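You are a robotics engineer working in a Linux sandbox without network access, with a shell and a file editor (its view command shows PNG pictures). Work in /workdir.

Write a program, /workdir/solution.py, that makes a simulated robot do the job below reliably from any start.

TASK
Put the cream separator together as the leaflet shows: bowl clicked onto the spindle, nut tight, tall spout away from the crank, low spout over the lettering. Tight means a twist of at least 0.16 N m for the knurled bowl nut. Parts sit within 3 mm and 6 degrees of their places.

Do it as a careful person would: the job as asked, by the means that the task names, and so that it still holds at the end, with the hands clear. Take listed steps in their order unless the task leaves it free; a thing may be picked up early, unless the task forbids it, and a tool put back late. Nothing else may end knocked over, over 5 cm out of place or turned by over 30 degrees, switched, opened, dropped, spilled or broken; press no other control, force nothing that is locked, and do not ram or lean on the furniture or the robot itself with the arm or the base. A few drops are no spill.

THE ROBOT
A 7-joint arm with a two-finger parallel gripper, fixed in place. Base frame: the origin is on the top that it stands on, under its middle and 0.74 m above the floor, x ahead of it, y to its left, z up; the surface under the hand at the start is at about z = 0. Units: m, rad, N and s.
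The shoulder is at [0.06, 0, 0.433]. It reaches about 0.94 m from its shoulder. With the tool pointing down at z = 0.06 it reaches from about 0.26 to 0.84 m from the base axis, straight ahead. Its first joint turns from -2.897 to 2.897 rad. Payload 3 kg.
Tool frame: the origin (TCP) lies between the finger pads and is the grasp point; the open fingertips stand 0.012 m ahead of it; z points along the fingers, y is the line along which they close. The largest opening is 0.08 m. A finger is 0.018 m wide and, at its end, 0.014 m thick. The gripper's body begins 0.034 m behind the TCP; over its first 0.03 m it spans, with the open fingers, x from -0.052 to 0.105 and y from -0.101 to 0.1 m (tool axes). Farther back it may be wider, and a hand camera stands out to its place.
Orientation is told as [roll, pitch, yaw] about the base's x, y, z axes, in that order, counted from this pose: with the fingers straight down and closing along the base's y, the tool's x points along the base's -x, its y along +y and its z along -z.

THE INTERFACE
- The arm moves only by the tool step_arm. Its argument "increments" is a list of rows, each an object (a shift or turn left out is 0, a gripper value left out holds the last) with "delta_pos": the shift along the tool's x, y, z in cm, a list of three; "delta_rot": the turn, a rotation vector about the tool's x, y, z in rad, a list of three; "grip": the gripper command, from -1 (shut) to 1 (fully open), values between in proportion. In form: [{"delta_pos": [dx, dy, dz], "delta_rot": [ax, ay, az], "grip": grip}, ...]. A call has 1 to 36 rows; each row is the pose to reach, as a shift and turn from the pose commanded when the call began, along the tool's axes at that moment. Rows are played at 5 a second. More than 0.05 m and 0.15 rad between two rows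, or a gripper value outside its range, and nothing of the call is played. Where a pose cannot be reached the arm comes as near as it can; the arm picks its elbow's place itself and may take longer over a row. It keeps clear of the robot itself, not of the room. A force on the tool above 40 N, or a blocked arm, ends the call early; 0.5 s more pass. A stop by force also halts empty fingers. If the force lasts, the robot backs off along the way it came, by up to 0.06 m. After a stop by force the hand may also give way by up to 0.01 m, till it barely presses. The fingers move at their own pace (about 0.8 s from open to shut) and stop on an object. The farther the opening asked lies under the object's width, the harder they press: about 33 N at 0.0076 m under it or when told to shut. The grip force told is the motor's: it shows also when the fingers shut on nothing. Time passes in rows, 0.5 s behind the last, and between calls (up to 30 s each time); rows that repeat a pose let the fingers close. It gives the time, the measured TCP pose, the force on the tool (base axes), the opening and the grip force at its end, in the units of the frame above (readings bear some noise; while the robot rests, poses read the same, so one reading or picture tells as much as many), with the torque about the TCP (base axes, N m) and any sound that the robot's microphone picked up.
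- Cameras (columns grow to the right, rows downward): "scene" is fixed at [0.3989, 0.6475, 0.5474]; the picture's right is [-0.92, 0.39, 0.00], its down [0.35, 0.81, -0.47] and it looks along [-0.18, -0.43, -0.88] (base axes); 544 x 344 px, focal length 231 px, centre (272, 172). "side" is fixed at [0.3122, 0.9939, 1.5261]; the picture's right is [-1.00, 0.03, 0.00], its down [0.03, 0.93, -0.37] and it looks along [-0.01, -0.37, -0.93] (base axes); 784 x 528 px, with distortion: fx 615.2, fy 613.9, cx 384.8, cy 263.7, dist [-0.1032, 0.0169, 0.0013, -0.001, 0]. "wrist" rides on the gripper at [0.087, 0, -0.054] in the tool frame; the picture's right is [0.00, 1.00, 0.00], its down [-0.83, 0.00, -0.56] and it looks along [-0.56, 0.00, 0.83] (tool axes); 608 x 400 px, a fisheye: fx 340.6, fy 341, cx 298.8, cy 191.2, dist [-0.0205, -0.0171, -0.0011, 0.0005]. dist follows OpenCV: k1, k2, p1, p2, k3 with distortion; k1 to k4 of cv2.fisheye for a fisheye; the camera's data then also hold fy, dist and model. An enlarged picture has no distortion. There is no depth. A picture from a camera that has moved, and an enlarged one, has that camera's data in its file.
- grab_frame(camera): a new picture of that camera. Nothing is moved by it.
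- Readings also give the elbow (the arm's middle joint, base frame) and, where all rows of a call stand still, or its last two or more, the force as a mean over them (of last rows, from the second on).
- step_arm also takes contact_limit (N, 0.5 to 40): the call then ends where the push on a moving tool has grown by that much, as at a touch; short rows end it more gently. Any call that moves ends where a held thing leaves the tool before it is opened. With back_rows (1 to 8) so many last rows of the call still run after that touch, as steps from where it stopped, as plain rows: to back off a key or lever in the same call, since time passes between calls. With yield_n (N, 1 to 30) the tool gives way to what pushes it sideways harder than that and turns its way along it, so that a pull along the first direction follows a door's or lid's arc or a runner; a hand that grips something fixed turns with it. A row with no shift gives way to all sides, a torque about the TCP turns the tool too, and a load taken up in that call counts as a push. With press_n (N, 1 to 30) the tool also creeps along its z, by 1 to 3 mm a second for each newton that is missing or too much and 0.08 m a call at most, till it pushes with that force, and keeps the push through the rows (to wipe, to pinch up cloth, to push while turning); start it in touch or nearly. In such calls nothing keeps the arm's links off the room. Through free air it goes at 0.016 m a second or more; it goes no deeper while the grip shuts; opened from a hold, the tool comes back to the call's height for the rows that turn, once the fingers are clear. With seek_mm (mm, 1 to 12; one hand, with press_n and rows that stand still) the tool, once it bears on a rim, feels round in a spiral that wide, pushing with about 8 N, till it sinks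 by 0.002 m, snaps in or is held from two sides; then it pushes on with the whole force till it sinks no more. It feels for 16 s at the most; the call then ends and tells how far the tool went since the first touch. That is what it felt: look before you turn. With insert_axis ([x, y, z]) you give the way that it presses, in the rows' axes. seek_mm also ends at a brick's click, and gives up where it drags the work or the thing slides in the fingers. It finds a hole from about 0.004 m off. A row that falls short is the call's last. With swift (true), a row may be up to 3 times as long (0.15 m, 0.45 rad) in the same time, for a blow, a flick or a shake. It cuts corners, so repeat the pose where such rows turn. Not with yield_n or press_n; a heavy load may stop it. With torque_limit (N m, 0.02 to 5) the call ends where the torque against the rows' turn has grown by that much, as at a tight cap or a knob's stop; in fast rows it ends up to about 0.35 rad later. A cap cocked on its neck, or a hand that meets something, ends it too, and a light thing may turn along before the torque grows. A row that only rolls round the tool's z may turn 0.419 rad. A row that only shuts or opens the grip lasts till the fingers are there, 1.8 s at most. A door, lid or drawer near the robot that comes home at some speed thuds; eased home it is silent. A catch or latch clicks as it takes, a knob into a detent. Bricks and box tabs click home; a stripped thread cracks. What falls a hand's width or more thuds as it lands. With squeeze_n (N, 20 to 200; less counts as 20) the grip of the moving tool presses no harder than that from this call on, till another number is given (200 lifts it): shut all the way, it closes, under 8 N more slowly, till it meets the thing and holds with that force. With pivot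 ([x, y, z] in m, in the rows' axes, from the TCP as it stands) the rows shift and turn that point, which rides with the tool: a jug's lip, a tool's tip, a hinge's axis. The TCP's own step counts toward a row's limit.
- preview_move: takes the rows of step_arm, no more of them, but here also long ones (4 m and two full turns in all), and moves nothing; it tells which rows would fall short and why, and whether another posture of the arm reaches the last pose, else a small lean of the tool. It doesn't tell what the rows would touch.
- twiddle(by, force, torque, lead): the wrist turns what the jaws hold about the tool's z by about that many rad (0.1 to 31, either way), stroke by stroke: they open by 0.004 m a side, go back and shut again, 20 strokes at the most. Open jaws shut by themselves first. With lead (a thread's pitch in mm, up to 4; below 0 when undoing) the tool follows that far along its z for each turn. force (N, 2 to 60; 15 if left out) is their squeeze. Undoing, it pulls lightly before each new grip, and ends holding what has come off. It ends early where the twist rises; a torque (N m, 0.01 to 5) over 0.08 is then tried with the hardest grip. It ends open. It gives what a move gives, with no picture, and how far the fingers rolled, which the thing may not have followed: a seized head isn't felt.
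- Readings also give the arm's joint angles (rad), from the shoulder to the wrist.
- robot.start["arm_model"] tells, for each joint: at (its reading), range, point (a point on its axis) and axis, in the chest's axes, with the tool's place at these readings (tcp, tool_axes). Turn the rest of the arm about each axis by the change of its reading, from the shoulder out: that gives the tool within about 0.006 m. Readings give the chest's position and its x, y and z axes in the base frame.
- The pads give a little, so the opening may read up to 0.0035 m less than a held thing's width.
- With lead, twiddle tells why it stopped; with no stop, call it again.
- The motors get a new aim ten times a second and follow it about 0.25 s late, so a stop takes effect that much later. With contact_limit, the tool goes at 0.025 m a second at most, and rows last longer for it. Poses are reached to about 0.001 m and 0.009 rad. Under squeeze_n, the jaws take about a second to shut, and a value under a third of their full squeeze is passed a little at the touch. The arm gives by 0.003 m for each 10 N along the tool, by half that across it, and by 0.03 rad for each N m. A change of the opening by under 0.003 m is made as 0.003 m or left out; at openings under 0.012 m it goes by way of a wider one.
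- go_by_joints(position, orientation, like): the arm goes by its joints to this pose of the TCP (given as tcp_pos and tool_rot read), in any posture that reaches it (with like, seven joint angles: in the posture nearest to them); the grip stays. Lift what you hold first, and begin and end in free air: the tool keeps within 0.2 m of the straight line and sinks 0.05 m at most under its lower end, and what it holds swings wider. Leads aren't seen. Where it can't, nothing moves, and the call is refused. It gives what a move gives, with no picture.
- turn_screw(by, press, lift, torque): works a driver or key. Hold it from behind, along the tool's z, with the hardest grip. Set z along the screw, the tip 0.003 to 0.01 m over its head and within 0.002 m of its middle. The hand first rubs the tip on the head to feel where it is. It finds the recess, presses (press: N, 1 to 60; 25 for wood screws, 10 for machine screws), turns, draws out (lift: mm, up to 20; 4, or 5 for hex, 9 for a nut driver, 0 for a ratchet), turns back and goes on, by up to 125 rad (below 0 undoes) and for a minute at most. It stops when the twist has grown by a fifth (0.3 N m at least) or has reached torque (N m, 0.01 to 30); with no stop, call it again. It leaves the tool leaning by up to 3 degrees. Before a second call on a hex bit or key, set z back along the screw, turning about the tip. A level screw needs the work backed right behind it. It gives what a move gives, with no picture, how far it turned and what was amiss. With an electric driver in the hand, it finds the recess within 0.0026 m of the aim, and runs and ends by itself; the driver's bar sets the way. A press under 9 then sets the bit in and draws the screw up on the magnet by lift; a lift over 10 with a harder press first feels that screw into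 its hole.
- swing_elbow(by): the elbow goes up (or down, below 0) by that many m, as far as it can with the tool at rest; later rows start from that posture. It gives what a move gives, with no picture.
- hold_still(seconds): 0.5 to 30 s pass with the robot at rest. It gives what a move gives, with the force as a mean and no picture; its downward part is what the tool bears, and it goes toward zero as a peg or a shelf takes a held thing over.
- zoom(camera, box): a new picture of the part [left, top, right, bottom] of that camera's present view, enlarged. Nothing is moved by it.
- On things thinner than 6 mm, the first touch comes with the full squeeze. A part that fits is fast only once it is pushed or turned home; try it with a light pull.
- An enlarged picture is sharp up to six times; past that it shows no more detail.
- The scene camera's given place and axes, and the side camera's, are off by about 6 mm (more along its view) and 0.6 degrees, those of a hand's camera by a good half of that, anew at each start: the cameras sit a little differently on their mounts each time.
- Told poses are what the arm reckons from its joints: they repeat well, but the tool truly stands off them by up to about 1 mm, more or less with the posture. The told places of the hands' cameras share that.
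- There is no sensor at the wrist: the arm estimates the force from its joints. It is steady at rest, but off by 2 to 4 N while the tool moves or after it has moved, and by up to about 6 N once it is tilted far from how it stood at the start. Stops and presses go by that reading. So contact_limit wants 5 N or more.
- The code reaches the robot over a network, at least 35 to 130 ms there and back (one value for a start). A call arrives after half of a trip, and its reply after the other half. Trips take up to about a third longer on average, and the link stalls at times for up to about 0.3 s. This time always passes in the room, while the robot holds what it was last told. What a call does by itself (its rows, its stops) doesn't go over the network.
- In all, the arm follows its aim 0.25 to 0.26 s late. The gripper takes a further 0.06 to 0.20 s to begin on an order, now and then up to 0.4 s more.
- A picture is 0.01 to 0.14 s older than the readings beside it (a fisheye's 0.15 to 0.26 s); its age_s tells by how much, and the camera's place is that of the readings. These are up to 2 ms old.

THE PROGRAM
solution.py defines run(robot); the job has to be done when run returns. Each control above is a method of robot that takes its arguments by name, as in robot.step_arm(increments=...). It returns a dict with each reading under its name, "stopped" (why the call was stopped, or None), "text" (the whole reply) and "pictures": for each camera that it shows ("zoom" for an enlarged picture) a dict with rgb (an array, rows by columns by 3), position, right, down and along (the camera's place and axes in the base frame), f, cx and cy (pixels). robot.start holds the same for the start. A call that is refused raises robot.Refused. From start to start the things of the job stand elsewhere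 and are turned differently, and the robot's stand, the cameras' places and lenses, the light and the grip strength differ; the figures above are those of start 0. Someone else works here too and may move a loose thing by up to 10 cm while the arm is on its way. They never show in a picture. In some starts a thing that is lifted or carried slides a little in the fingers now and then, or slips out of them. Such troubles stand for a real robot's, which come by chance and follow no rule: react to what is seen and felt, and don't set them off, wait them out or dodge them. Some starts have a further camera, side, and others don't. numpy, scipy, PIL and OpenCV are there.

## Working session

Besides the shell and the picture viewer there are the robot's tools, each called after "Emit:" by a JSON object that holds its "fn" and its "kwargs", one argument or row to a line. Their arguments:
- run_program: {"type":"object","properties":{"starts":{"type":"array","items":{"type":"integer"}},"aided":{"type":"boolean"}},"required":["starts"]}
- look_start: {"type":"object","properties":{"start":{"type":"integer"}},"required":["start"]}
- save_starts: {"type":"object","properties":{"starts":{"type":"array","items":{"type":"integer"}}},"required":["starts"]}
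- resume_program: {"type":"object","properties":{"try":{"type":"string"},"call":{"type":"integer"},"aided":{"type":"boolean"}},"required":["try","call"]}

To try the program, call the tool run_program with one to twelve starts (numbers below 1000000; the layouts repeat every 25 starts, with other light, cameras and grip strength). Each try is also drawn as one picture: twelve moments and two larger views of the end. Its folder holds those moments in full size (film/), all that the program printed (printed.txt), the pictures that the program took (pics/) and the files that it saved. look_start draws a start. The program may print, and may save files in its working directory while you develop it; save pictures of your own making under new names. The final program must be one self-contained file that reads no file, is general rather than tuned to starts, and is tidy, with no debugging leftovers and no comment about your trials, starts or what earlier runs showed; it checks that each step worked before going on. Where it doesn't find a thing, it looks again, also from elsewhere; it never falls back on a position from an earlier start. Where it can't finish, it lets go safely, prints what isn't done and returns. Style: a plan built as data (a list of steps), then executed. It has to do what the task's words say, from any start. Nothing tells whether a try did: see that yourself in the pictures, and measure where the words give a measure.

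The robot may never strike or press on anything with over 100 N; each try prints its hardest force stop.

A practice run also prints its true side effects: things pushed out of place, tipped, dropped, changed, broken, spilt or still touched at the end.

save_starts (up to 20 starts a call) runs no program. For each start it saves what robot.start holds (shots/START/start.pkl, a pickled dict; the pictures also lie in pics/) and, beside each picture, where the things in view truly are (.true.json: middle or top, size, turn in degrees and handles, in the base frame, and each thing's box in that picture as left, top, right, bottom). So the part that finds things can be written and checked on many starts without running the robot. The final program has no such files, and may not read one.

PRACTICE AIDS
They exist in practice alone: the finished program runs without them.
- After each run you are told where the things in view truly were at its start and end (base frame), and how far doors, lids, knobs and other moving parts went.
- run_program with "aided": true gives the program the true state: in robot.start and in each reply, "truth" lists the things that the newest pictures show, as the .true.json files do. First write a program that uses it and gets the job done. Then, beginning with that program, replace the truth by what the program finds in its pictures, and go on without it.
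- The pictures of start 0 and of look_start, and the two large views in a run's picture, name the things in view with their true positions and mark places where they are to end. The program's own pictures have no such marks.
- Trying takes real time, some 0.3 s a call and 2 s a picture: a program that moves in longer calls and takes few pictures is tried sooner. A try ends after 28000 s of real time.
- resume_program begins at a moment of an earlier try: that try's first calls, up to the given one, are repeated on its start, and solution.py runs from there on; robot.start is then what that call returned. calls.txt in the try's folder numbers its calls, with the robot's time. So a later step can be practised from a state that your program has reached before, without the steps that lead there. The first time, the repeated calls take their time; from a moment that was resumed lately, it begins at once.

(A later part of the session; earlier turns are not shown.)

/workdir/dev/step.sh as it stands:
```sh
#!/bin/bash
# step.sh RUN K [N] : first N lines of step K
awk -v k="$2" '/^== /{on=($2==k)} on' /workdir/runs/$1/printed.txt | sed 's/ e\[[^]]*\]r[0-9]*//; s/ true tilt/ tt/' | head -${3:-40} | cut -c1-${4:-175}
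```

```bash
cd /workdir; dev/step.sh 033_start70 10 60 230; grep -E "twid" runs/033_start72/printed.txt runs/033_start82/printed.txt | cut -c1-260
```

```text
== 10 nut after call 228 real 2047s
  any_grasp (2.3s): NUT grip 0 z17 open 47 lean 0 tool tilt 0
    #229 step1  t451.0 p[1.7 -0.5 270.0] j0.09,-0.17 F[0.6 -1.1 2.1] g46.5/0 
    #230 step12  t454.0 p[295.9 -194.6 60.9] j0.19,-0.26 F[0.0 -0.3 1.8] g46.5/0 
  inspect@231: NUT [297.6 -194.7 -0.2] tilt 0.4 yaw -49 s0.79 moved [-0.6 2.1 -0.2]
    #232 step3  t456.0 p[297.9 -194.3 38.6] j0.18,-0.27 F[-1.0 0.8 2.5] g46.5/0 
    #233 step1 {'contact_limit': 6} t457.5 p[297.4 -194.1 17.0] j0.17,-0.28 F[-0.4 0.4 2.8] g46.5/0 
    #234 step1 {'squeeze_n': 200.0} t458.6 p[297.5 -194.0 16.8] j0.17,-0.27 F[-0.5 0.9 3.0] g30.5/30 
    #235 step4  t460.0 p[297.4 -194.5 57.2] j0.19,-0.27 F[0.1 -0.5 0.2] g30.5/30 
  in_hand@236: NUT [297.2 -194.5 40.4] tilt 0.2 yaw -47 s0.77 moved [0.0 -0.2 0.2]
    #237 step14  t462.3 p[228.3 -182.3 131.6] j0.19,-0.23 F[0.1 1.6 0.4] g0.0/23 stopped in row 5: the held thing left the tool
nut: it slipped out of the fingers
    #238 step1  t463.1 p[228.3 -182.1 161.1] j0.20,-0.23 F[-0.3 -0.3 0.9] g0.0/24 
    #239 step1  t464.7 p[228.1 -182.3 161.4] j0.20,-0.23 F[-0.6 -0.2 1.3] g79.5/0 
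    #240 step9  t467.1 p[193.6 -117.4 383.7] j0.19,-0.04 F[1.2 1.0 2.5] g79.5/0 
  look_round (15.4s): CHAMBER [224.3 -34.4 0.0] tilt 0.0 yaw -135 s0.89 | NUT [236.9 -154.8 0.0] tilt 0.0 yaw -135 s0.63
  any_grasp (2.2s): NUT grip 0 z17 open 47 lean 0 tool tilt 0
    #242 step1  t473.8 p[193.7 -117.6 383.4] j0.19,-0.04 F[1.0 0.7 2.6] g46.5/0 
    #243 step17  t477.8 p[237.2 -154.8 59.7] j0.17,-0.28 F[0.9 1.7 1.2] g46.5/0 
  inspect@244: NUT [238.5 -155.2 -1.0] tilt 0.0 yaw -98 s0.69 moved [-0.8 1.4 -1.0]
    #245 step3  t479.8 p[239.0 -154.9 38.4] j0.16,-0.28 F[-0.6 0.6 1.7] g46.5/0 
    #246 step1 {'contact_limit': 6} t481.2 p[238.6 -155.7 15.8] j0.15,-0.29 F[-0.7 -0.4 1.7] g46.5/0 
    #247 step1 {'squeeze_n': 200.0} t482.2 p[238.4 -155.6 15.5] j0.15,-0.29 F[-0.9 -0.5 1.6] g31.4/30 
    #248 step4  t483.6 p[238.2 -155.8 56.3] j0.17,-0.28 F[-0.5 1.8 -0.1] g31.4/30 
  in_hand@249: NUT [237.9 -155.8 40.2] tilt 0.3 yaw -100 s0.62 moved [0.2 -0.3 0.9]
  in_hand@249: NUT [238.0 -155.8 40.2] tilt 0.5 yaw -101 s0.61 moved [0.2 -0.3 0.9]
    #250 step12  t486.1 p[126.7 -120.9 177.3] j0.07,-0.11 F[0.0 1.3 -0.1] g0.0/21 heard: thud stopped in row 6: the held thing left the tool
nut: it slipped out of the fingers
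    #251 step1  t486.9 p[126.7 -120.5 207.5] j0.08,-0.10 F[0.4 0.2 0.8] g0.0/21 
    #252 step1  t488.3 p[126.7 -120.8 207.5] j0.08,-0.10 F[0.3 0.0 0.9] g79.5/0 
    #253 step10  t490.9 p[127.8 -125.5 370.7] j0.10,-0.03 F[0.5 -0.3 0.9] g79.5/0 
  look_round (17.3s): CHAMBER [224.3 -34.4 0.0] tilt 0.0 yaw -135 s0.89 | NUT [156.7 -138.8 0.0] tilt 0.0 yaw -136 s0.65
  any_grasp (3.0s): NUT grip 0 z17 open 47 lean 0 tool tilt 0
    #255 step1  t498.4 p[128.0 -125.7 370.4] j0.10,-0.03 F[0.4 -0.2 1.0] g47.6/0 
    #256 step14  t501.8 p[157.4 -138.9 110.2] j0.23,-0.30 F[0.4 0.7 2.2] g47.6/0 
    #257 step5  t503.4 p[156.6 -139.5 59.9] j0.19,-0.34 F[-0.2 0.5 2.7] g47.6/0 
  inspect@258: NUT [156.5 -138.7 -0.5] tilt 0.4 yaw -55 s0.71 moved [0.0 -0.2 -0.5]
    #259 step3  t505.4 p[156.6 -139.2 38.1] j0.15,-0.33 F[-0.3 -0.5 1.6] g47.6/0 
    #260 step1 {'contact_limit': 6} t506.8 p[156.6 -138.7 16.1] j0.13,-0.34 F[0.4 1.4 1.4] g47.6/0 
    #261 step1 {'squeeze_n': 200.0} t508.0 p[156.6 -138.4 16.6] j0.13,-0.34 F[-0.4 0.1 1.9] g30.5/30 
    #262 step4  t509.4 p[156.1 -137.8 56.9] j0.16,-0.33 F[0.3 0.7 -0.4] g30.5/30 
  in_hand@263: NUT [156.5 -138.0 40.9] tilt 0.3 yaw -51 s0.59 moved [-0.2 0.3 1.0]
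  in_hand@263: NUT [156.4 -138.0 40.9] tilt 0.4 yaw -54 s0.60 moved [-0.1 0.3 1.1]
    #264 step12  t513.3 p[-0.2 0.5 261.2] j0.15,0.03 F[0.8 1.1 0.4] g30.5/30 
  in_hand@265: NUT [0.2 -0.5 244.9] tilt 0.4 yaw -120 s0.61 moved [0.1 0.7 -0.3]
  in_hand@265: NUT [0.2 -0.6 244.9] tilt 0.5 yaw -120 s0.62 moved [0.2 0.8 -0.4]
    #266 step2  t515.1 p[-0.5 0.3 246.2] j0.16,0.00 F[-1.2 0.2 1.0] g30.5/30 
    #267 step4 {'yield_n': 3, 'contact_limit': 10} t516.5 p[-0.6 0.4 237.6] j0.16,-0.01 F[-0.6 1.6 3.0] g30.5/30 
    #268 twid0 {'by': 25, 'force': 20, 'torque': 0.25, 'lead': 2} t580.4 p[0.3 0.1 234.4] j0.52,0.06 F[0.9 0.9 2.7] g47.6/0 fingers rolled: 17.802 strokes: 7
    #269 twid0 {'by': 25, 'force': 20, 'torque': 0.25, 'lead': 2} t643.9 p[0.1 0.1 232.1] j0.57,0.04 F[0.0 1.2 1.9] g47.6/0 fingers rolled: 15.708 strokes: 6
    #270 twid0 {'by': 25, 'force': 20, 'torque': 0.25, 'lead': 2} t706.7 p[-0.1 0.5 232.2] j0.57,0.04 F[0.7 0.8 1.8] g47.6/0 fingers rolled: 15.708 strokes: 6
    #271 twid0 {'by': 25, 'force': 20, 'torque': 0.25, 'lead': 2} t769.5 p[0.3 0.2 232.4] j0.57,0.03 F[0.7 0.3 1.9] g47.6/0 fingers rolled: 15.708 strokes: 6
    #272 twid0 {'by': -25, 'force': 30, 'torque': 0.5, 'lead': -2} t779.4 p[1.1 -0.0 238.9] j0.32,0.01 F[0.7 0.6 1.3] g30.5/30 fingers rolled: -5.061 strokes: 2 stopped: it has come off its thread and is still held
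    #273 step1  t780.4 p[1.1 -0.0 238.9] j0.32,0.01 F[0.7 0.6 2.1] g37.5/0 
    #274 step4  t781.8 p[1.0 0.3 294.1] j0.30,0.08 F[0.0 0.8 2.5] g37.5/0 
    #275 step1  t782.9 p[1.0 0.3 293.9] j0.30,0.08 F[-0.2 0.6 2.4] g70.3/0 
nut: it does not run down tight
nut: it does not sit right
  any_grasp (3.3s): NUT grip 0 z17 open 47 lean 0 tool tilt 3
    #277 step1  t788.8 p[1.0 0.3 293.8] j0.30,0.08 F[-0.2 0.7 2.4] g47.3/0 
runs/033_start72/printed.txt:    #330 twid0 {'by': 25, 'force': 20, 'torque': 0.25, 'lead': 2} t808.6 p[0.2 -0.2 230.3] e[0.0 0.0 0.0]r0 j0.40,0.09 F[-0.8 -0.4 -0.7] g48.6/0 fingers rolled: 18.326 strokes: 7
runs/033_start72/printed.txt:    #331 twid0 {'by': 25, 'force': 20, 'torque': 0.25, 'lead': 2} t874.2 p[0.5 -0.3 224.5] e[0.0 0.0 0.0]r0 j0.41,0.08 F[-0.7 -1.0 -2.0] g48.9/0 fingers rolled: 15.708 strokes: 6
runs/033_start72/printed.txt:    #332 twid0 {'by': 25, 'force': 20, 'torque': 0.25, 'lead': 2} t913.8 p[0.7 -0.8 222.6] e[0.0 0.0 0.0]r0 j0.23,0.05 F[0.4 -0.1 -1.9] g47.3/0 fingers rolled: 5.358 strokes: 4 stopped: the twist at the wrist rose to the torque ask
runs/033_start82/printed.txt:    #240 twid0 {'by': 25, 'force': 20, 'torque': 0.25, 'lead': 2} t521.0 p[-1.2 0.6 232.7] e[0.0 0.0 0.0]r0 j0.51,0.08 F[-0.3 -0.5 0.6] g49.0/0 fingers rolled: 17.977 strokes: 7
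runs/033_start82/printed.txt:    #241 twid0 {'by': 25, 'force': 20, 'torque': 0.25, 'lead': 2} t585.4 p[-0.8 0.4 227.2] e[0.0 0.0 0.0]r0 j0.55,0.06 F[0.0 -0.8 0.9] g47.8/0 fingers rolled: 15.882 strokes: 6
runs/033_start82/printed.txt:    #242 twid0 {'by': 25, 'force': 20, 'torque': 0.25, 'lead': 2} t623.1 p[-0.7 0.5 224.8] e[0.0 0.0 0.0]r0 j0.46,0.04 F[-0.4 -0.8 0.8] g47.8/0 fingers rolled: 5.253 strokes: 4 stopped: the twist at the wrist rose to the torque ask
```

```bash
cd /workdir; dev/step.sh 033_start90 16 75 170 | grep -v "go_b0"; echo; dev/step.sh 033_start71 16 400 170 | grep -vE "go_b0|step[0-9]+  t" | head -50
```

```text
== 16 stopper after call 435 real 6092s
  any_grasp (9.4s): STOPPER grip 6 z81 open 32 lean 52 tool tilt 44
    #436 step1  t1009.4 p[-30.0 -54.2 381.8] j-0.11,0.10 F[-1.6 0.1 1.7] g32.2/0 
    #437 step10  t1012.1 p[151.5 68.8 366.6] j0.12,0.00 F[0.2 1.6 2.9] g32.2/0 
    #438 step13  t1015.3 p[151.9 68.7 67.6] j0.09,-0.03 F[-1.0 0.6 1.0] g32.2/0 
  inspect@440: STOPPER [133.2 146.0 3.8] tilt 83.8 yaw -108 s0.72 moved [-0.4 0.3 0.5]
    #441 step4  t1018.1 p[153.6 68.8 40.8] j0.09,-0.05 F[-0.1 0.1 2.1] g32.2/0 
    #442 step1 {'contact_limit': 6} t1019.5 p[153.4 68.9 19.4] j0.09,-0.05 F[-0.8 0.5 3.1] g32.2/0 
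    #443 step1 {'squeeze_n': 200.0} t1020.7 p[153.4 69.0 19.4] j0.09,-0.05 F[-1.1 0.6 2.9] g0.0/28 
    #444 step1  t1021.8 p[153.4 69.0 19.3] j0.09,-0.05 F[-1.2 0.7 2.8] g31.8/0 
    #445 step2  t1022.8 p[153.5 68.9 40.6] j0.10,-0.05 F[-0.7 1.2 1.0] g31.8/0 
    #446 step1  t1023.6 p[153.6 68.6 70.9] j0.10,-0.05 F[-0.7 1.3 1.4] g31.8/0 
    #447 step1  t1024.9 p[153.6 68.7 70.5] j0.10,-0.05 F[-0.7 1.4 1.3] g79.9/0 
    #448 step9  t1027.3 p[162.3 89.3 367.0] j0.14,-0.01 F[-1.2 0.2 -0.6] g79.9/0 
  look_round (14.5s): HOLDER [210.1 90.6 0.0] tilt 0.0 yaw -90 s0.83 | STOPPER [142.8 153.1 2.6] tilt 82.7 yaw -174 s0.57
stopper: the fingers did not close on it as they should
  any_grasp (41.5s): STOPPER grip 2 z42 open 20 lean 105 tool tilt 22
    #450 step1  t1059.0 p[162.4 89.2 367.3] j0.14,-0.01 F[-0.8 -0.2 0.1] g20.0/0 
    #451 step18  t1063.4 p[126.5 93.9 262.9] j0.19,-0.60 F[-0.8 -0.1 4.1] g20.0/0 
    #452 step4  t1064.8 p[119.9 119.5 242.4] j0.21,-0.73 F[-1.6 1.1 2.6] g20.0/0 
    #453 step10  t1067.4 p[120.3 119.0 68.0] j0.01,-1.30 F[-0.5 -0.9 3.5] g20.0/0 
  inspect@454: STOPPER [141.3 152.5 3.6] tilt 81.4 yaw -147 s0.68 moved [0.7 -1.2 1.9]
  any_grasp (35.2s): STOPPER grip 0 z66 open 34 lean 120 tool tilt 39
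    #455 step1  t1098.8 p[120.3 119.2 68.1] j0.01,-1.30 F[-0.4 -0.8 3.5] g33.7/0 
    #456 step8  t1101.1 p[107.7 99.9 218.8] j0.18,-1.02 F[-0.4 1.9 3.2] g33.7/0 
    #457 step9  t1103.5 p[107.4 99.7 67.8] j0.07,-1.32 F[0.0 -0.9 3.8] g33.7/0 
  inspect@458: HOLDER [210.7 91.1 -0.9] tilt 0.9 yaw -90 s0.75 moved [-0.5 0.4 -0.9]
  inspect@459: STOPPER [141.4 152.4 3.3] tilt 81.2 yaw -75 s0.67 moved [1.0 -0.4 2.4]
    #460 step4  t1106.5 p[108.2 99.3 40.7] j0.06,-1.36 F[0.4 0.3 3.3] g33.7/0 
    #461 step1 {'contact_limit': 6} t1107.9 p[108.0 99.0 18.7] j0.05,-1.39 F[-1.3 0.9 3.0] g33.7/0 
    #462 step1 {'squeeze_n': 200.0} t1108.9 p[108.0 99.0 18.7] j0.05,-1.39 F[-1.3 1.0 2.9] g20.7/39 
    #463 step4  t1110.3 p[107.5 99.2 57.9] j0.07,-1.34 F[-0.8 1.5 2.2] g20.7/39 
  in_hand@464: CLOSE_STOPPER [141.1 152.3 41.7] tilt 80.8 yaw -120 s0.64 moved [0.6 -0.2 1.8]
  in_hand@464: CLOSE_STOPPER [141.2 152.3 42.4] tilt 81.0 yaw -118 s0.64 moved [0.7 -0.2 2.3]
    #465 step18  t1128.8 p[-30.2 10.8 370.5] j0.02,-0.47 F[-1.3 0.4 2.4] g20.7/39 
    #466 step15  t1132.3 p[-239.0 -15.7 368.4] j-0.30,-0.00 F[-0.7 3.0 -0.7] g20.7/39 
stopper: it slipped out of the fingers
    #468 step1  t1134.4 p[-246.4 -39.7 321.1] j-0.29,0.01 F[-1.0 0.8 1.3] g0.0/30 
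    #469 step1  t1135.2 p[-246.0 -37.5 316.7] j-0.29,0.01 F[-1.3 0.7 1.3] g0.0/30 
    #470 step1  t1136.5 p[-245.8 -37.9 317.0] j-0.29,0.01 F[-1.2 0.7 1.7] g79.5/0 
    #471 step5  t1138.1 p[-248.7 -91.2 367.1] j-0.29,0.02 F[-0.4 0.9 -0.2] g79.5/0 
  look_round (14.3s): STOPPER [-246.8 -103.4 4.4] tilt 84.2 yaw 17 s0.49
  any_grasp (3.9s): STOPPER grip 5 z77 open 33 lean 63 tool tilt 25
    #473 step1  t1145.6 p[-248.6 -91.0 366.9] j-0.29,0.01 F[-0.5 0.8 -0.1] g32.6/0 
  inspect@479: STOPPER [-246.7 -102.5 6.4] tilt 85.1 yaw 102 s0.81 moved [-1.0 0.3 1.5]
    #480 step4  t1155.7 p[-246.2 -29.5 42.2] j0.05,2.49 F[-1.3 -1.0 1.8] g32.6/0 
    #481 step1 {'contact_limit': 6} t1157.2 p[-246.6 -29.5 19.4] j0.03,2.52 F[-1.4 -0.5 1.6] g32.6/0 
    #482 step1 {'squeeze_n': 200.0} t1158.4 p[-246.1 -29.0 19.2] j0.03,2.52 F[-1.5 0.0 1.9] g22.9/40 
    #483 step4  t1159.8 p[-246.2 -28.2 58.9] j0.07,2.46 F[0.0 0.4 0.9] g22.9/38 
  in_hand@484: CLOSE_STOPPER [-248.5 -102.3 45.0] tilt 85.0 yaw 106 s0.81 moved [-2.0 -1.7 0.8]
    #500 step3  t1180.9 p[2.1 7.6 385.4] j0.09,-1.56 F[-0.3 0.1 4.0] g22.9/38 
  in_hand@501: CLOSE_STOPPER [0.3 0.9 311.0] tilt 0.4 yaw -93 s0.76 moved [-0.3 0.6 0.6]
    #502 step2  t1182.7 p[1.7 6.7 369.8] j0.09,-1.61 F[0.5 1.0 3.6] g22.9/39 
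    #503 step6 {'yield_n': 3, 'contact_limit': 10} t1184.1 p[2.0 6.5 364.5] j0.10,-1.62 F[-0.7 0.0 4.0] g22.9/39 stopped in row 5: touch

== 16 stopper after call 552 real 6855s
  any_grasp (44.0s): STOPPER grip 3 z70 open 29 lean 90 tool tilt 12
  inspect@566: STOPPER [107.8 94.4 11.2] tilt 97.1 yaw 177 s0.70 moved [0.5 -0.6 -2.1]
    #568 step1 {'contact_limit': 6} t1305.5 p[148.7 153.2 19.2] j0.09,-2.16 F[-2.9 -1.1 1.9] g29.0/0 stopped in row 1: touch
    #569 step1 {'squeeze_n': 20} t1307.2 p[148.6 153.4 19.3] j0.09,-2.16 F[-2.7 -0.7 1.3] g19.1/17 
  in_hand@571: CLOSE_STOPPER [107.5 94.4 51.1] tilt 97.4 yaw -150 s0.69 moved [0.0 0.4 1.1]
stopper: it slipped out of the fingers
  rummage (22.7s): []
  look_round (84.6s): HOLDER [209.7 90.4 0.0] tilt 0.0 yaw -90 s0.83
  survey (101.4s): 
     LEAFLET [496.3 182.0 -16.3] tilt 0.4 yaw 14 s0.57
     HOLDER [209.7 90.4 0.0] tilt 0.0 yaw -90 s0.83
stopper: it is not to be seen on the table
  rummage (24.1s): []
  look_round (62.3s): 
stopper: it is not on its seat
  survey (124.4s): 
     LEAFLET [496.3 182.0 -16.3] tilt 0.4 yaw 14 s0.57
     HOLDER [209.7 90.4 0.0] tilt 0.0 yaw -90 s0.83
stopper: it is not to be seen on the table
  rummage (28.9s): []
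  look_round (65.9s): 
stopper: it is not on its seat
  survey (119.0s): 
     LEAFLET [496.3 182.0 -16.3] tilt 0.4 yaw 14 s0.57
     HOLDER [209.7 90.4 0.0] tilt 0.0 yaw -90 s0.83
stopper: it is not to be seen on the table
  rummage (23.2s): []
  look_round (54.1s): 
stopper: it is not on its seat
  survey (109.3s): 
     LEAFLET [496.3 182.0 -16.3] tilt 0.4 yaw 14 s0.57
     HOLDER [209.7 90.4 0.0] tilt 0.0 yaw -90 s0.83
stopper: it is not to be seen on the table
  rummage (22.0s): []
  look_round (58.4s): 
stopper: it is not on its seat
  survey (132.5s): 
     LEAFLET [496.3 182.0 -16.3] tilt 0.4 yaw 14 s0.57
     HOLDER [209.7 90.4 0.0] tilt 0.0 yaw -90 s0.83
stopper: it is not to be seen on the table
  rummage (21.0s): []
  look_round (56.4s): 
stopper: it is not on its seat
  survey (99.4s): 
     LEAFLET [496.3 182.0 -16.3] tilt 0.4 yaw 14 s0.57
     HOLDER [209.7 90.4 0.0] tilt 0.0 yaw -90 s0.83
stopper: it is not to be seen on the table
  rummage (21.7s): []
  look_round (51.7s): 
```

```bash
cd /workdir; ls; wc -l src/*.py; ps aux | grep python | head
```

```text
data
dev
mk.sh
mont.py
pics
runs
shots
solution.py
src
start0
tmp
   118 src/a_geom.py
   288 src/b_shapes.py
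   117 src/c_cam.py
   153 src/d_find.py
    62 src/e_kin.py
   108 src/f_arm.py
   212 src/g_scene.py
    72 src/h_plan.py
   394 src/i_grasp.py
   548 src/j_job.py
  2072 total
agent     6636  0.0  0.0   4320  2688 ?        S    21:50   0:00 grep python
```

```bash
cd /workdir; cat src/j_job.py
```

```text
# ---------------------------------------------------------------- doing it

class Job:
    def __init__(self, robot):
        self.arm = Arm(robot)
        self.kinematics = self.arm.kinematics
        self.scene = self.planner = None
        self.held = self.origin = None       # the hold on the part between the pads, and where that was taken
        self.astray = None                   # a part that has left the hand and has not been seen since
        self.surveys = self.attempts = 0     # attempts at the seat with the present hold

    @property
    def carried(self):
        return Thing(self.held.shape, self.arm.pose @ self.held.pose.inverse)

    @property
    def load(self):
        """The hand and what it holds, in tool axes."""
        return [Thing(hand(round(self.arm.gap, 2)), Pose())] + ([self.carried.at(self.held.pose.inverse)] if self.held else [])

    @property
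    def remaining(self):
        return PLAN[len(self.scene.stack) - 1:] if self.scene else PLAN

    # ----- getting about

    def check_hold(self):
        if self.held and not self.arm.gripping:
            self.astray, self.held = self.carried, None
            raise Trouble("it slipped out of the fingers")

    def glide(self, *goals, **options):
        """Moves the tool; says why it was stopped, if it was."""
        stopped = self.arm.glide(*goals, **options)
        self.check_hold()
        return stopped

    def reach(self, *goals, **options):
        """Moves the tool through free air; says whether it got to the last goal."""
        for _ in range(3):
            stopped = self.glide(*goals, **options)
            if stopped not in (None, SHORT):
                self.glide(self.arm.aim.shifted(UP * 0.03), contact_limit=10)
                raise Trouble(f"the arm was stopped: {stopped}")
            goals, miss = goals[-1:], apart(goals[-1], self.arm.pose)
            if miss < 0.003 or miss > 0.03:
                break
        return miss < 0.005

    def rise(self, by, **options):
        self.reach(self.arm.here.shifted(UP * by), **options)

    def cross(self, goal, by_joints):
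        """Goes up and across to above the goal; says whether it got there."""
        arm, kinematics = self.arm, self.kinematics
        up, down = self.planner.route(arm.aim, arm.joints, goal, self.load, by_joints) or (None, None)
        if not up or not by_joints and any(map(kinematics.cramp, up + down)):
            return False
        if not by_joints:
            return self.reach(*(kinematics.forward(joints)[0] for joints in between(up[-1], down[-1], 0.1)))
        for joints in waypoints(up) + waypoints([up[-1], down[-1]], 0.6) + waypoints(down[:0:-1] or down):
            try:
                stopped = arm.swing_to(joints)
            except arm.robot.Refused:
                if kinematics.cramp(joints) > 0.3:
                    return False
                stopped = arm.glide(kinematics.forward(joints)[0])
            self.check_hold()
            if stopped not in (None, SHORT):
                raise Trouble(f"the arm was stopped: {stopped}")
        return norm((arm.pose.p - goal.p)[:2]) < 0.016

    def gets_to(self, goal, onward=0.0):
        """Goes up, across and down again, in a posture in which the arm can go `onward` farther down."""
        arm, bottom = self.arm, goal.shifted(-UP * onward)
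        if not any(self.cross(goal, by_joints) and self.planner.may_descend(arm.pose, arm.joints, bottom)
                   for by_joints in (False, True)):
            return False
        slow = np.arange(min(arm.aim.p[2] - goal.p[2], 0.09), 0.004, -0.013)
        return apart(arm.aim, goal) < 0.002 or self.reach(*(goal.shifted(UP * height) for height in slow), goal)

    def move(self, goal, onward=0.0):
        if not self.gets_to(goal, onward):
            raise Trouble("there is no clear way for the arm")

    # ----- looking

    def over(self, point, height):
        """The tool pose for looking down on the table round the point."""
        slant = math.atan2(max(0.03, norm(point[:2]) - 0.52), height)
        return self.arm.aimed(point, height / math.cos(slant), self.kinematics.azimuth(point), 0.47 - slant, 0.47)

    def move_over(self, point, height, aside=0.0):
        """Takes the camera over the point, or so many rad to one side, as nearly as the arm can get there."""
        pose, outward = self.over(point, height), heading(self.kinematics.azimuth(point))
        leans = sorted((0, 0.3, -0.3, 0.55, -0.55), key=lambda lean: abs(lean - aside))
        if not any(self.gets_to(pose.turned(outward * lean, point)) for lean in leans):
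            raise Trouble("the arm finds no place to look from")

    def view_over(self, point, half, height, aside=0.0):
        self.move_over(point, height, aside)
        return self.arm.look(point, half)

    def find_housing(self):
        """Finds the housing, and from several sides of it the true seat of the camera."""
        arm, first = self.arm, self.kinematics.azimuth(self.arm.pose.p)
        arm.set_gap(0.08)
        for azimuth in first + np.array([0, -0.5, 0.5, -1, 1]):
            arm.travel(self.over(0.5 * heading(azimuth), 0.6))
            housing = housing_in(arm.look())
            if housing and housing.score > 0.55:
                break
        else:
            raise Trouble("the housing is not to be seen")
        views, pad_views = [], []
        for distance, yaw, tilt, off in ((0.34, -1.5, 0.55, 0.45), (0.35, -1.2, 0, 0.6), (0.31, 0, 0.3, 0.3), (0.48, 0.3, 0, 0.35),
                                         (0.35, 1.5, 0, 0.6), (0.33, 1.5, 0.55, 0.7), (0.32, 3.1, -0.1, 0.4)):
            pose = arm.aimed(housing.middle, distance, self.kinematics.azimuth(housing.middle) + yaw, tilt, off)
            if arm.travel(pose):
                views.append(arm.look(housing.cloud, 0.015))
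                if len(views) % 2:
                    pad_views.append(arm.look(arm.pose(PADS.sketch), 0.012))
        doubt = spread(0.006, 0.005, 0.015, 0.03)
        housing = max((housing.at(upright(housing.pose.p, housing.pose.yaw + yaw)) for yaw in circle(4)),
                      key=lambda turned: sum(fit(turned, [view], doubt).score for view in views[::2]))
        arm.correction, housing = calibrate(housing, views, pad_views)
        self.scene = Scene(housing)
        self.planner = Planner(self.kinematics, self.scene)

    def find_leaflet(self):
        """Finds where the leaflet stands behind the mat, so that the arm can keep off it."""
        frame, fits = self.scene.mat.pose, []
        spots = self.scene.spots(frame([0, 0.26, 0]), 0.66, 0.16, 0.006)
        for x, y in ((0.29, 0.26), (0.35, 0.1), (-0.29, 0.26), (-0.35, 0.1)):
            self.rise(max(0.0, 0.42 - self.arm.pose.p[2]))
            self.move_over(frame([x, y, 0.05]), 0.54)
            view, near = self.arm.look(), spots[abs(frame.inverse(spots)[:, 0] - x) < 0.35] * [1, 1, 0]
            guesses = distinct(scan(LEAFLET, 0, frame.yaw + np.arange(-0.8, 0.8, 0.04), view, near, 0.004), 5)
            fits += [fit(guess, [view], spread(0.006, 0.001, 0.005, 0.04)) for guess in guesses]
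            if any(thing.score > 0.4 for thing in fits):
                break
        self.scene.leaflets = distinct(fits, 1)

    def take_stock(self, views, spots):
        """Brings the list of loose things up to date; a spout is seen from above, where nothing hides its tube."""
        scene = self.scene
        for thing in scene.take_stock([step.shape for step in self.remaining] + [HOLDER], views, spots):
            if thing.shape in SPOUTS:
                view, others = [self.view_over(thing.middle, 0.13, 0.33)], scene.things(thing)
                scene.update(thing, best_spin(fit(thing, view, spread(0.003, 0.003, 0.05), others), view, others))

    def survey(self):
        """Looks along the whole table for the loose parts, each time from other places."""
        frame, count = self.scene.mat.pose, 5 + self.surveys % 3
        across, height = (0.02, -0.06, 0.1)[self.surveys % 3], (0.52, 0.46, 0.42)[self.surveys % 3]
        self.surveys += 1
        self.arm.set_gap(0.08)
        views = [self.view_over(frame([x, across, 0]), 0.52 * height, height) for x in np.linspace(0.44, -0.44, count)]
        self.take_stock(views, self.scene.spots(frame([0, 0.04, 0]), 0.62, 0.28))

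    def look_round(self, part):
        """Looks for what has moved round the part's place; and for the part, if it is missing, on top of other things too."""
        scene, point = self.scene, part.middle * [1, 1, 0]
        self.rise(0.03)
        self.arm.set_gap(0.08)
        self.take_stock([self.view_over(point, 0.2, 0.46)], scene.spots(point, 0.16, 0.16))
        if len(scene.loose_like(part.shape)) < sum(step.shape is part.shape for step in self.remaining):
            spots = scene.perches(point, 0.13)
            views = [self.view_over(point + UP * spots[:, 2].max(), 0.12, 0.3, aside) for aside in (0.3, -0.3)]
            scene.loose += scene.rummage(part.shape, views, spots)

    def inspect(self, thing):
        """The thing as seen from where the hand is now; None where too little of it is in view."""
        others, view = self.scene.things(thing), self.arm.look(thing.sketch, 0.02)
        if len(view.outline(thing, others)[0]) < 40:
            return None
        seen = fit(thing, [view], spread(0.004, 0.003, 0.06, 0.05), others)
        if seen.score < 0.6:
            seen = max(seen, fit(thing, [view], spread(0.01, 0.005, 0.15, 0.2), others), key=lambda t: t.score)
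        seen.score -= max(0, colour_miss(seen, [view], others) - 0.25)
        if seen.pose.tilt > 1 and abs(self.scene.height(seen.cloud)) < 0.005:
            seen = self.scene.grounded(seen, view)
        return like_spun(seen, thing)

    def in_hand(self):
        """Measures how the part sits between the pads."""
        tool, part = self.arm.pose, Thing(CLOSE_UP.get(self.held.shape, self.held.shape), self.carried.pose)
        views = [self.arm.look(part.pose(part.shape.solids[0].surface(12 * MM)), 0.014)]
        slips = [np.r_[size * axis, 0, 0, 0] for size, axis in zip((0.002, 0.0005, 0.002), tool.R.T)]
        twists = [size * np.r_[np.cross(axis, part.middle - tool.p), axis] for size, axis in zip((0.02, 0.08, 0.03), tool.R.T)]
        doubt = np.array(slips + twists)
        seen = fit(part, views, doubt, self.scene.stack)
        if seen.score < 0.65:
            seen = max(seen, fit(part, views, 3 * doubt, self.scene.stack), key=lambda t: t.score)
        if part.shape in SPOUTS:
            views.append(self.arm.look(part.sketch))
            if len(views[1].outline(Thing(TUBES[part.shape], seen.pose), [seen])[0]) > 25:
                seen = best_spin(seen, views, self.scene.stack, 0.25)
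        if seen.score > 0.35:
            self.held = replace(self.held, pose=like_spun(seen, part).pose.inverse @ tool)

    # ----- taking a part

    def look_closely(self, part, gripper):
        """Corrects the places of the part and of what stands close to it or to the gripper."""
        scene = self.scene
        near = [thing for thing in scene.loose if thing is not part
                and min(room(gripper, [thing], COLUMN[:5]), room(part, [thing]) + 0.008) < 0.015]
        for thing in near + [part]:
            seen = self.inspect(thing)
            if seen and seen.score > 0.45:
                seen = scene.update(thing, seen)
            elif thing is part or seen and seen.score < 0.2 and not scene.doubted(thing):
                scene.dismiss(thing)
                self.look_round(thing)
                raise Trouble("things are not where they were")
        return seen

    def hover_at(self, part, hold):
        above = hover(part, hold)
        self.move(above, above.p[2] - (part.pose @ hold.first).p[2])

    def approach(self, part, seat=None):
        """Hovers over the part, ready to take it; gives it with the hold, or None if the hand has no room."""
        scene, planner = self.scene, self.planner
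        for second_look in (False, True, True):
            part = scene.update(part, squared_up(part))
            hold = planner.any_grasp(part, seat)
            if second_look and not hold:
                break
            gripper = Thing(hand(hold.opening), part.pose @ hold.first) if hold else Thing(hand(0.08), Pose(part.middle, TOOL_DOWN))
            planner.tried.append(gripper.pose)
            self.arm.set_gap(hold.opening if hold else 0.08)
            in_sight = hold and planner.in_sight(part, hold)
            if in_sight:
                self.hover_at(part, hold)
            else:
                self.move_over(part.middle, 0.3)
            part = self.look_closely(part, gripper)
            if hold and planner.pick_cost(part, hold) < np.inf:
                if not in_sight:
                    self.hover_at(part, hold)
                return part, hold
        return None

    def make_room(self, part, seat=None):
        """Like `approach`, for a neighbour that keeps the hand from the part."""
        part = min(self.scene.loose_like(part.shape), key=lambda seen: norm(seen.middle - part.middle))
        self.planner.shunned = [part]
        neighbours = self.planner.in_the_way(part, seat)
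        return next(filter(None, (self.approach(other) for other in neighbours if other in self.scene.loose)), None)

    def choose(self, step):
        """Hovers over the part to take next: one that the step would shut in, the step's own, or one that is in its way."""
        scene, seat = self.scene, self.berth(step)
        if not scene.loose_like(step.shape):
            self.survey()
        if not scene.loose_like(step.shape):
            self.astray = Thing(step.shape, self.seat(step))
            raise Trouble("it is not to be seen on the table")
        coming = Thing(step.shape, self.seat(step))
        for part in self.planner.shut_in_by(coming):
            self.planner.shunned = [coming]
            if part in scene.loose and (found := self.approach(part) or self.make_room(part)):
                return found
        self.planner.shunned = []
        for part in sorted(scene.loose_like(step.shape), key=lambda thing: -thing.score):
            if part in scene.loose and (found := self.approach(part, seat)):
                return found
        part = scene.loose_like(step.shape)[0]
        if not scene.on_stack(part):
            if found := self.make_room(part, seat):
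                return found
            part = scene.loose_like(step.shape)[0]
            if not self.shove(part) and not scene.doubted(part):
                scene.dismiss(part)
                self.survey()
        self.planner.tried.clear()
        raise Trouble("there was no room for the hand round it")

    def shove(self, part):
        """Pushes the part gently out of a corner; says whether there was a way."""
        start, end = self.planner.shove(part) or (None, None)
        if not start:
            return False
        self.arm.set_gap(0)
        self.move(start.shifted(UP * 0.03), 0.03)
        if self.lower(start, 0.002, contact_limit=6, pace=0.003):
            self.glide(end, contact_limit=8, pace=0.005)
            self.reach(self.arm.aim.shifted(0.004 * unit(start.p - end.p)))
        self.scene.loose.remove(part)
        self.look_round(part.shifted((end.p - start.p) / 2))
        return True

    def pick(self, step):
        arm, (part, hold) = self.arm, self.choose(step)
        tool, way = part.pose @ hold.first, way_in(part, hold)
        before = tool.shifted(-way)
        self.reach(before.shifted((arm.aim.p - before.p) * UP), before, pace=0.012)
        arrived = self.lower(tool, 0.002, hold.grip.feel * MM, unit(way), contact_limit=6)
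        if arrived:
            arm.close(hold.grip.force)
        if not (arrived and arm.gripping and -0.004 < arm.gap - hold.width < 0.003):
            arm.set_gap(hold.opening)
            self.reach(before, pace=0.012)
            self.look_round(part)
            raise Trouble("the fingers did not close on it as they should" if arrived else "the fingers met something on their way in")
        self.scene.loose.remove(part)
        self.held, self.attempts = hold, 0
        shift = self.planner.way_out(self.carried, Thing(hand(hold.width), tool))
        self.origin = self.carried.pose.shifted(shift)
        if shift.any():
            self.reach(arm.aim.shifted(UP * 0.002), arm.aim.shifted(UP * 0.002 + shift), pace=0.005)
        self.rise(0.04, pace=0.011)
        self.in_hand()

    # ----- setting a part down

    def seat(self, step):
        """Where the part belongs: on the stem that the whole stack stands round, or in the mouth of the part under it."""
        stack = self.scene.stack
        housing, base = stack[0].pose, next(thing.pose for thing in stack if thing.shape is step.onto)
        if step.onto is BOWL:
            mouth = np.mean([housing.p] + [thing.pose.p for thing in stack], axis=0)
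        else:
            mouth = base(UP * (housing.p[2] + step.entry * MM - base.p[2]))
        return upright([*mouth[:2], housing.p[2] + step.seat * MM], housing.yaw + math.radians(step.yaw or 0))

    def berth(self, step, yaws=None):
        yaws = [0] if step.yaw is not None else circle(12) if yaws is None else yaws
        return Berth([self.seat(step) @ upright([0, 0, 0], yaw) for yaw in yaws], step.slide * MM,
                     0.1 if step.finish == "tighten" else STEEPEST + 0.1)

    def holding(self, pose):
        """The tool's pose that puts the held part at this one."""
        return pose @ self.held.pose

    def lower(self, goal, within, beyond=0.0, way=-UP, **feel):
        """Goes straight along the way to the goal's level, or to a touch `beyond` it; says whether the tool got within so much."""
        arm = self.arm
        for _ in range(5):
            before = arm.pose.p
            self.glide(arm.aim.shifted(way * ((goal.p - arm.aim.p) @ way + beyond)), **feel)
            if (goal.p - arm.pose.p) @ way < within:
                return True
            if (arm.pose.p - before) @ way < MM:
                break
        return False

    def let_go(self):
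        self.arm.set_gap(self.held.release)
        self.astray, self.held = self.carried, None
        self.rise(0.055, pace=0.014)
        self.arm.set_gap(0.07)

    def park(self, seat=None):
        """Sets the held part down on a free place, such that it can be taken from there to the seat."""
        places = (self.planner.place(self.carried, self.held, berth)[1]
                  for berth in self.planner.berths(self.carried, seat) if berth is not seat)
        goal = next(filter(None, places), self.origin)
        over = goal.shifted(UP * 0.025)
        self.move(self.holding(over), 0.025)
        self.in_hand()
        self.reach(self.holding(over), pace=0.012)
        self.lower(self.holding(goal), 0.002, 0.002, contact_limit=6, pace=0.002)
        self.let_go()
        part, self.astray = self.astray, None
        if abs(part.shape.rests - part.pose.tilt).min() < 0.3:
            self.scene.loose.append(part.shifted(-UP * self.scene.height(part.cloud)))
        else:
            self.look_round(part)

    def set_down_here(self):
        self.lower(self.arm.aim.shifted(-UP * self.scene.height(self.carried.cloud)), 0.002, contact_limit=6)
        self.let_go()

    def line_up(self, step):
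        """Holds the part over its seat; gives the pose at which to let go, or None if the hold does not allow it."""
        seat, yaws = self.seat(step), None
        for _ in range(5):
            goal = self.planner.place(self.carried, self.held, self.berth(step, yaws))[1]
            if goal is None:
                if yaws is None:
                    return None
                yaws = None
                continue
            yaws, height = [goal.yaw - seat.yaw], seat.p[2] + (step.entry - step.seat + 22) * MM - goal.p[2]
            self.move(self.holding(goal.shifted(UP * height)), height)
            self.in_hand()
            if apart(self.carried.pose, goal.shifted(UP * height)) < 0.006:
                return goal
        raise Trouble("it will not stay still in the fingers")

    def ease_down(self, goal, beyond=0.0):
        """Lowers the part to the goal's height, giving way to what guides it; says whether it got there."""
        return self.lower(self.holding(goal), 0.0025, beyond, pace=0.003, yield_n=3, contact_limit=10)

    def thread_on(self, step, goal):
        """Lowers a part over a stem or down a hole, and feels for the way if it catches."""
        beyond = 0.003 if goal.p[2] < self.seat(step).p[2] + MM else 0
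        goal = goal.shifted(UP * step.travel * MM)
        if self.ease_down(goal, beyond):
            return True
        self.in_hand()
        if self.carried.pose.p[2] < goal.p[2] + 0.0025:
            return True
        self.arm.do("step_arm", increments=[{}] * 4, press_n=8, seek_mm=3, insert_axis=(-UP @ self.arm.pose.R).tolist())
        return self.ease_down(goal, beyond)

    def nest(self, goal):
        """Lowers a wide part into the rim under it, a little to this side or that if it catches, and centres it over the housing."""
        over, feel = goal.shifted(UP * 0.011), {"pace": 0.003, "contact_limit": 10}
        centred = goal.shifted((self.scene.mat.pose.p - goal.p) * [1, 1, 0])
        for aside in [0] + [0.0014 * heading(2.4 * k) for k in range(7)]:
            if not self.lower(self.holding(over), 0.002, **feel):
                break
            self.in_hand()
            self.glide(self.holding(over.shifted(aside)), **feel)
            self.lower(self.holding(goal), 0.0025, **feel)
            self.in_hand()
            if self.carried.pose.tilt < 0.03 and self.carried.pose.p[2] < goal.p[2] + 0.0025:
                self.glide(self.holding(centred.shifted(UP * MM)), **feel)
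                return self.lower(self.holding(centred), 0.0025, MM, contact_limit=6)
        return False

    def insert(self, step, goal):
        """Lowers the lined-up part to the goal, or else lifts it off again."""
        above = goal.shifted(UP * (self.seat(step).p[2] + (step.entry - step.seat + 6) * MM - goal.p[2]))
        self.reach(self.holding(above), pace=0.012)
        if not (self.nest(goal) if step.nests else self.thread_on(step, goal)):
            self.glide(self.arm.here.shifted(UP * (above.p[2] - self.carried.pose.p[2])), pace=0.006, yield_n=3)
            raise Trouble("it does not go down")

    def click(self, step):
        """Presses the part down, each time harder, till it is heard to snap in."""
        for force in (14, 22, 30, 37):
            if not self.arm.heard_click:
                self.glide(self.arm.aim.shifted(-UP * 0.02), contact_limit=force, pace=0.003)
        if not self.arm.heard_click:
            self.rise(0.04, pace=0.005)
            raise Trouble("it does not click home")

    def tighten(self, step):
        """Runs the nut down till the twist rises with it on its seat; else takes it off again."""
        for _ in range(4):
            stopped = self.arm.do("twiddle", by=25, force=20, torque=TORQUE, lead=PITCH)
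            if stopped:
                break
        if "twist" in (stopped or "") and self.carried.pose.p[2] < self.seat(step).p[2] + 0.003:
            return
        for _ in range(4):
            if self.arm.do("twiddle", by=-25, force=30, torque=2 * TORQUE, lead=-PITCH):
                break
        self.let_go()
        raise Trouble("it does not run down tight")

    def place(self, step):
        """Takes the held part to its seat; or sets it down again, if it is another or the hold won't do."""
        if self.held.shape is not step.shape:
            return self.park()
        self.attempts += 1
        goal = self.line_up(step) if self.attempts < 3 else None
        if goal is None:
            return self.park(self.berth(step))
        self.arm.heard_click = False
        self.insert(step, goal)
        if step.finish:
            getattr(self, step.finish)(step)
        self.let_go()
        self.account_for(step, fastened=bool(step.finish))

    def account_for(self, step, fastened=False):
        """Finds out where the part went that left the hand: onto its seat, or elsewhere."""
        scene, part, seat = self.scene, self.astray, self.seat(step)
        if part.shape is not step.shape or norm((part.middle - seat.p)[:2]) > 0.1:
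            self.astray = None
            return self.look_round(part)
        seated = part.at(upright(seat.p, part.pose.yaw if step.yaw is None else seat.yaw))
        azimuth, rim, views = self.kinematics.azimuth(seat.p), part.shape.bounds[1][1], []
        for pose in (self.over(seated.middle, 0.3) if part.shape in SPOUTS else None,
                     *(self.arm.aimed(seated.middle, 0.25, azimuth + yaw) for yaw in (0.0, 1.2))):
            if pose:
                self.gets_to(pose)
            views.append(self.arm.look(np.vstack([seated.sketch, part.sketch]), 0.06 if part.shape in SPOUTS else 0.02))
            seen = max((fit(guess, views, spread(0.0015, 0.004, 0.03, 0.05), scene.stack) for guess in (seated, part)),
                       key=lambda thing: thing.score)
            if part.shape in SPOUTS:
                seen = best_spin(seen, views, scene.stack)
            off = seated.pose.inverse @ seen.pose
            good = (seen.score > 0.5 and norm(off.p[:2]) < (0.003 if step.onto is BOWL else 0.0023) and -0.005 < off.p[2] < 0.0022
                    and off.tilt < min(0.08, 0.0018 / rim) and (step.yaw is None or abs(off.yaw) < 0.07))
            if good:
                break
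        self.astray = None
        if fastened or good and not step.finish:
            return scene.stack.append(seen if good else seated)
        if seen.score > 0.5 and off.p[2] > -0.005:
            if not step.finish and norm(off.p) < 0.005 and off.tilt < 0.1 and not self.planner.within_reach(seen):
                print(f"{step.name}: it may sit up to {norm(off.p) / MM:.0f} mm off, where the fingers cannot get at it")
                return scene.stack.append(seen)
            scene.loose.append(seen)
            raise Trouble("it does not sit right")
        self.look_round(part)
        raise Trouble("it is not on its seat")

    def fit_part(self, step):
        """Works at the step till the part is seen on its seat."""
        self.planner.tried.clear()
        for _ in range(18):
            try:
                if self.astray:
                    self.account_for(step)
                elif self.held:
                    self.place(step)
                else:
                    self.pick(step)
            except (Trouble, self.arm.robot.Refused) as trouble:
                print(f"{step.name}: {trouble}")
            if step not in self.remaining:
                return
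        raise Trouble(f"the {step.name} would not go on")

    def withdraw(self):
        """Sets down what is in the hand, and takes the hand clear."""
        for set_down in (self.park, self.park, self.set_down_here):
            try:
                if self.held:
                    set_down()
                return self.rise(max(0.0, 0.5 - self.arm.pose.p[2]))
            except Exception as trouble:
                print(f"On withdrawing: {trouble}")


def run(robot):
    job = Job(robot)
    try:
        job.find_housing()
        job.find_leaflet()
        job.survey()
        for step in PLAN:
            job.fit_part(step)
    except Exception as trouble:
        print(f"Stopped: {trouble}. Not done: {', '.join(step.name for step in job.remaining)}.")
    else:
        print("The separator is together.")
    job.withdraw()
```

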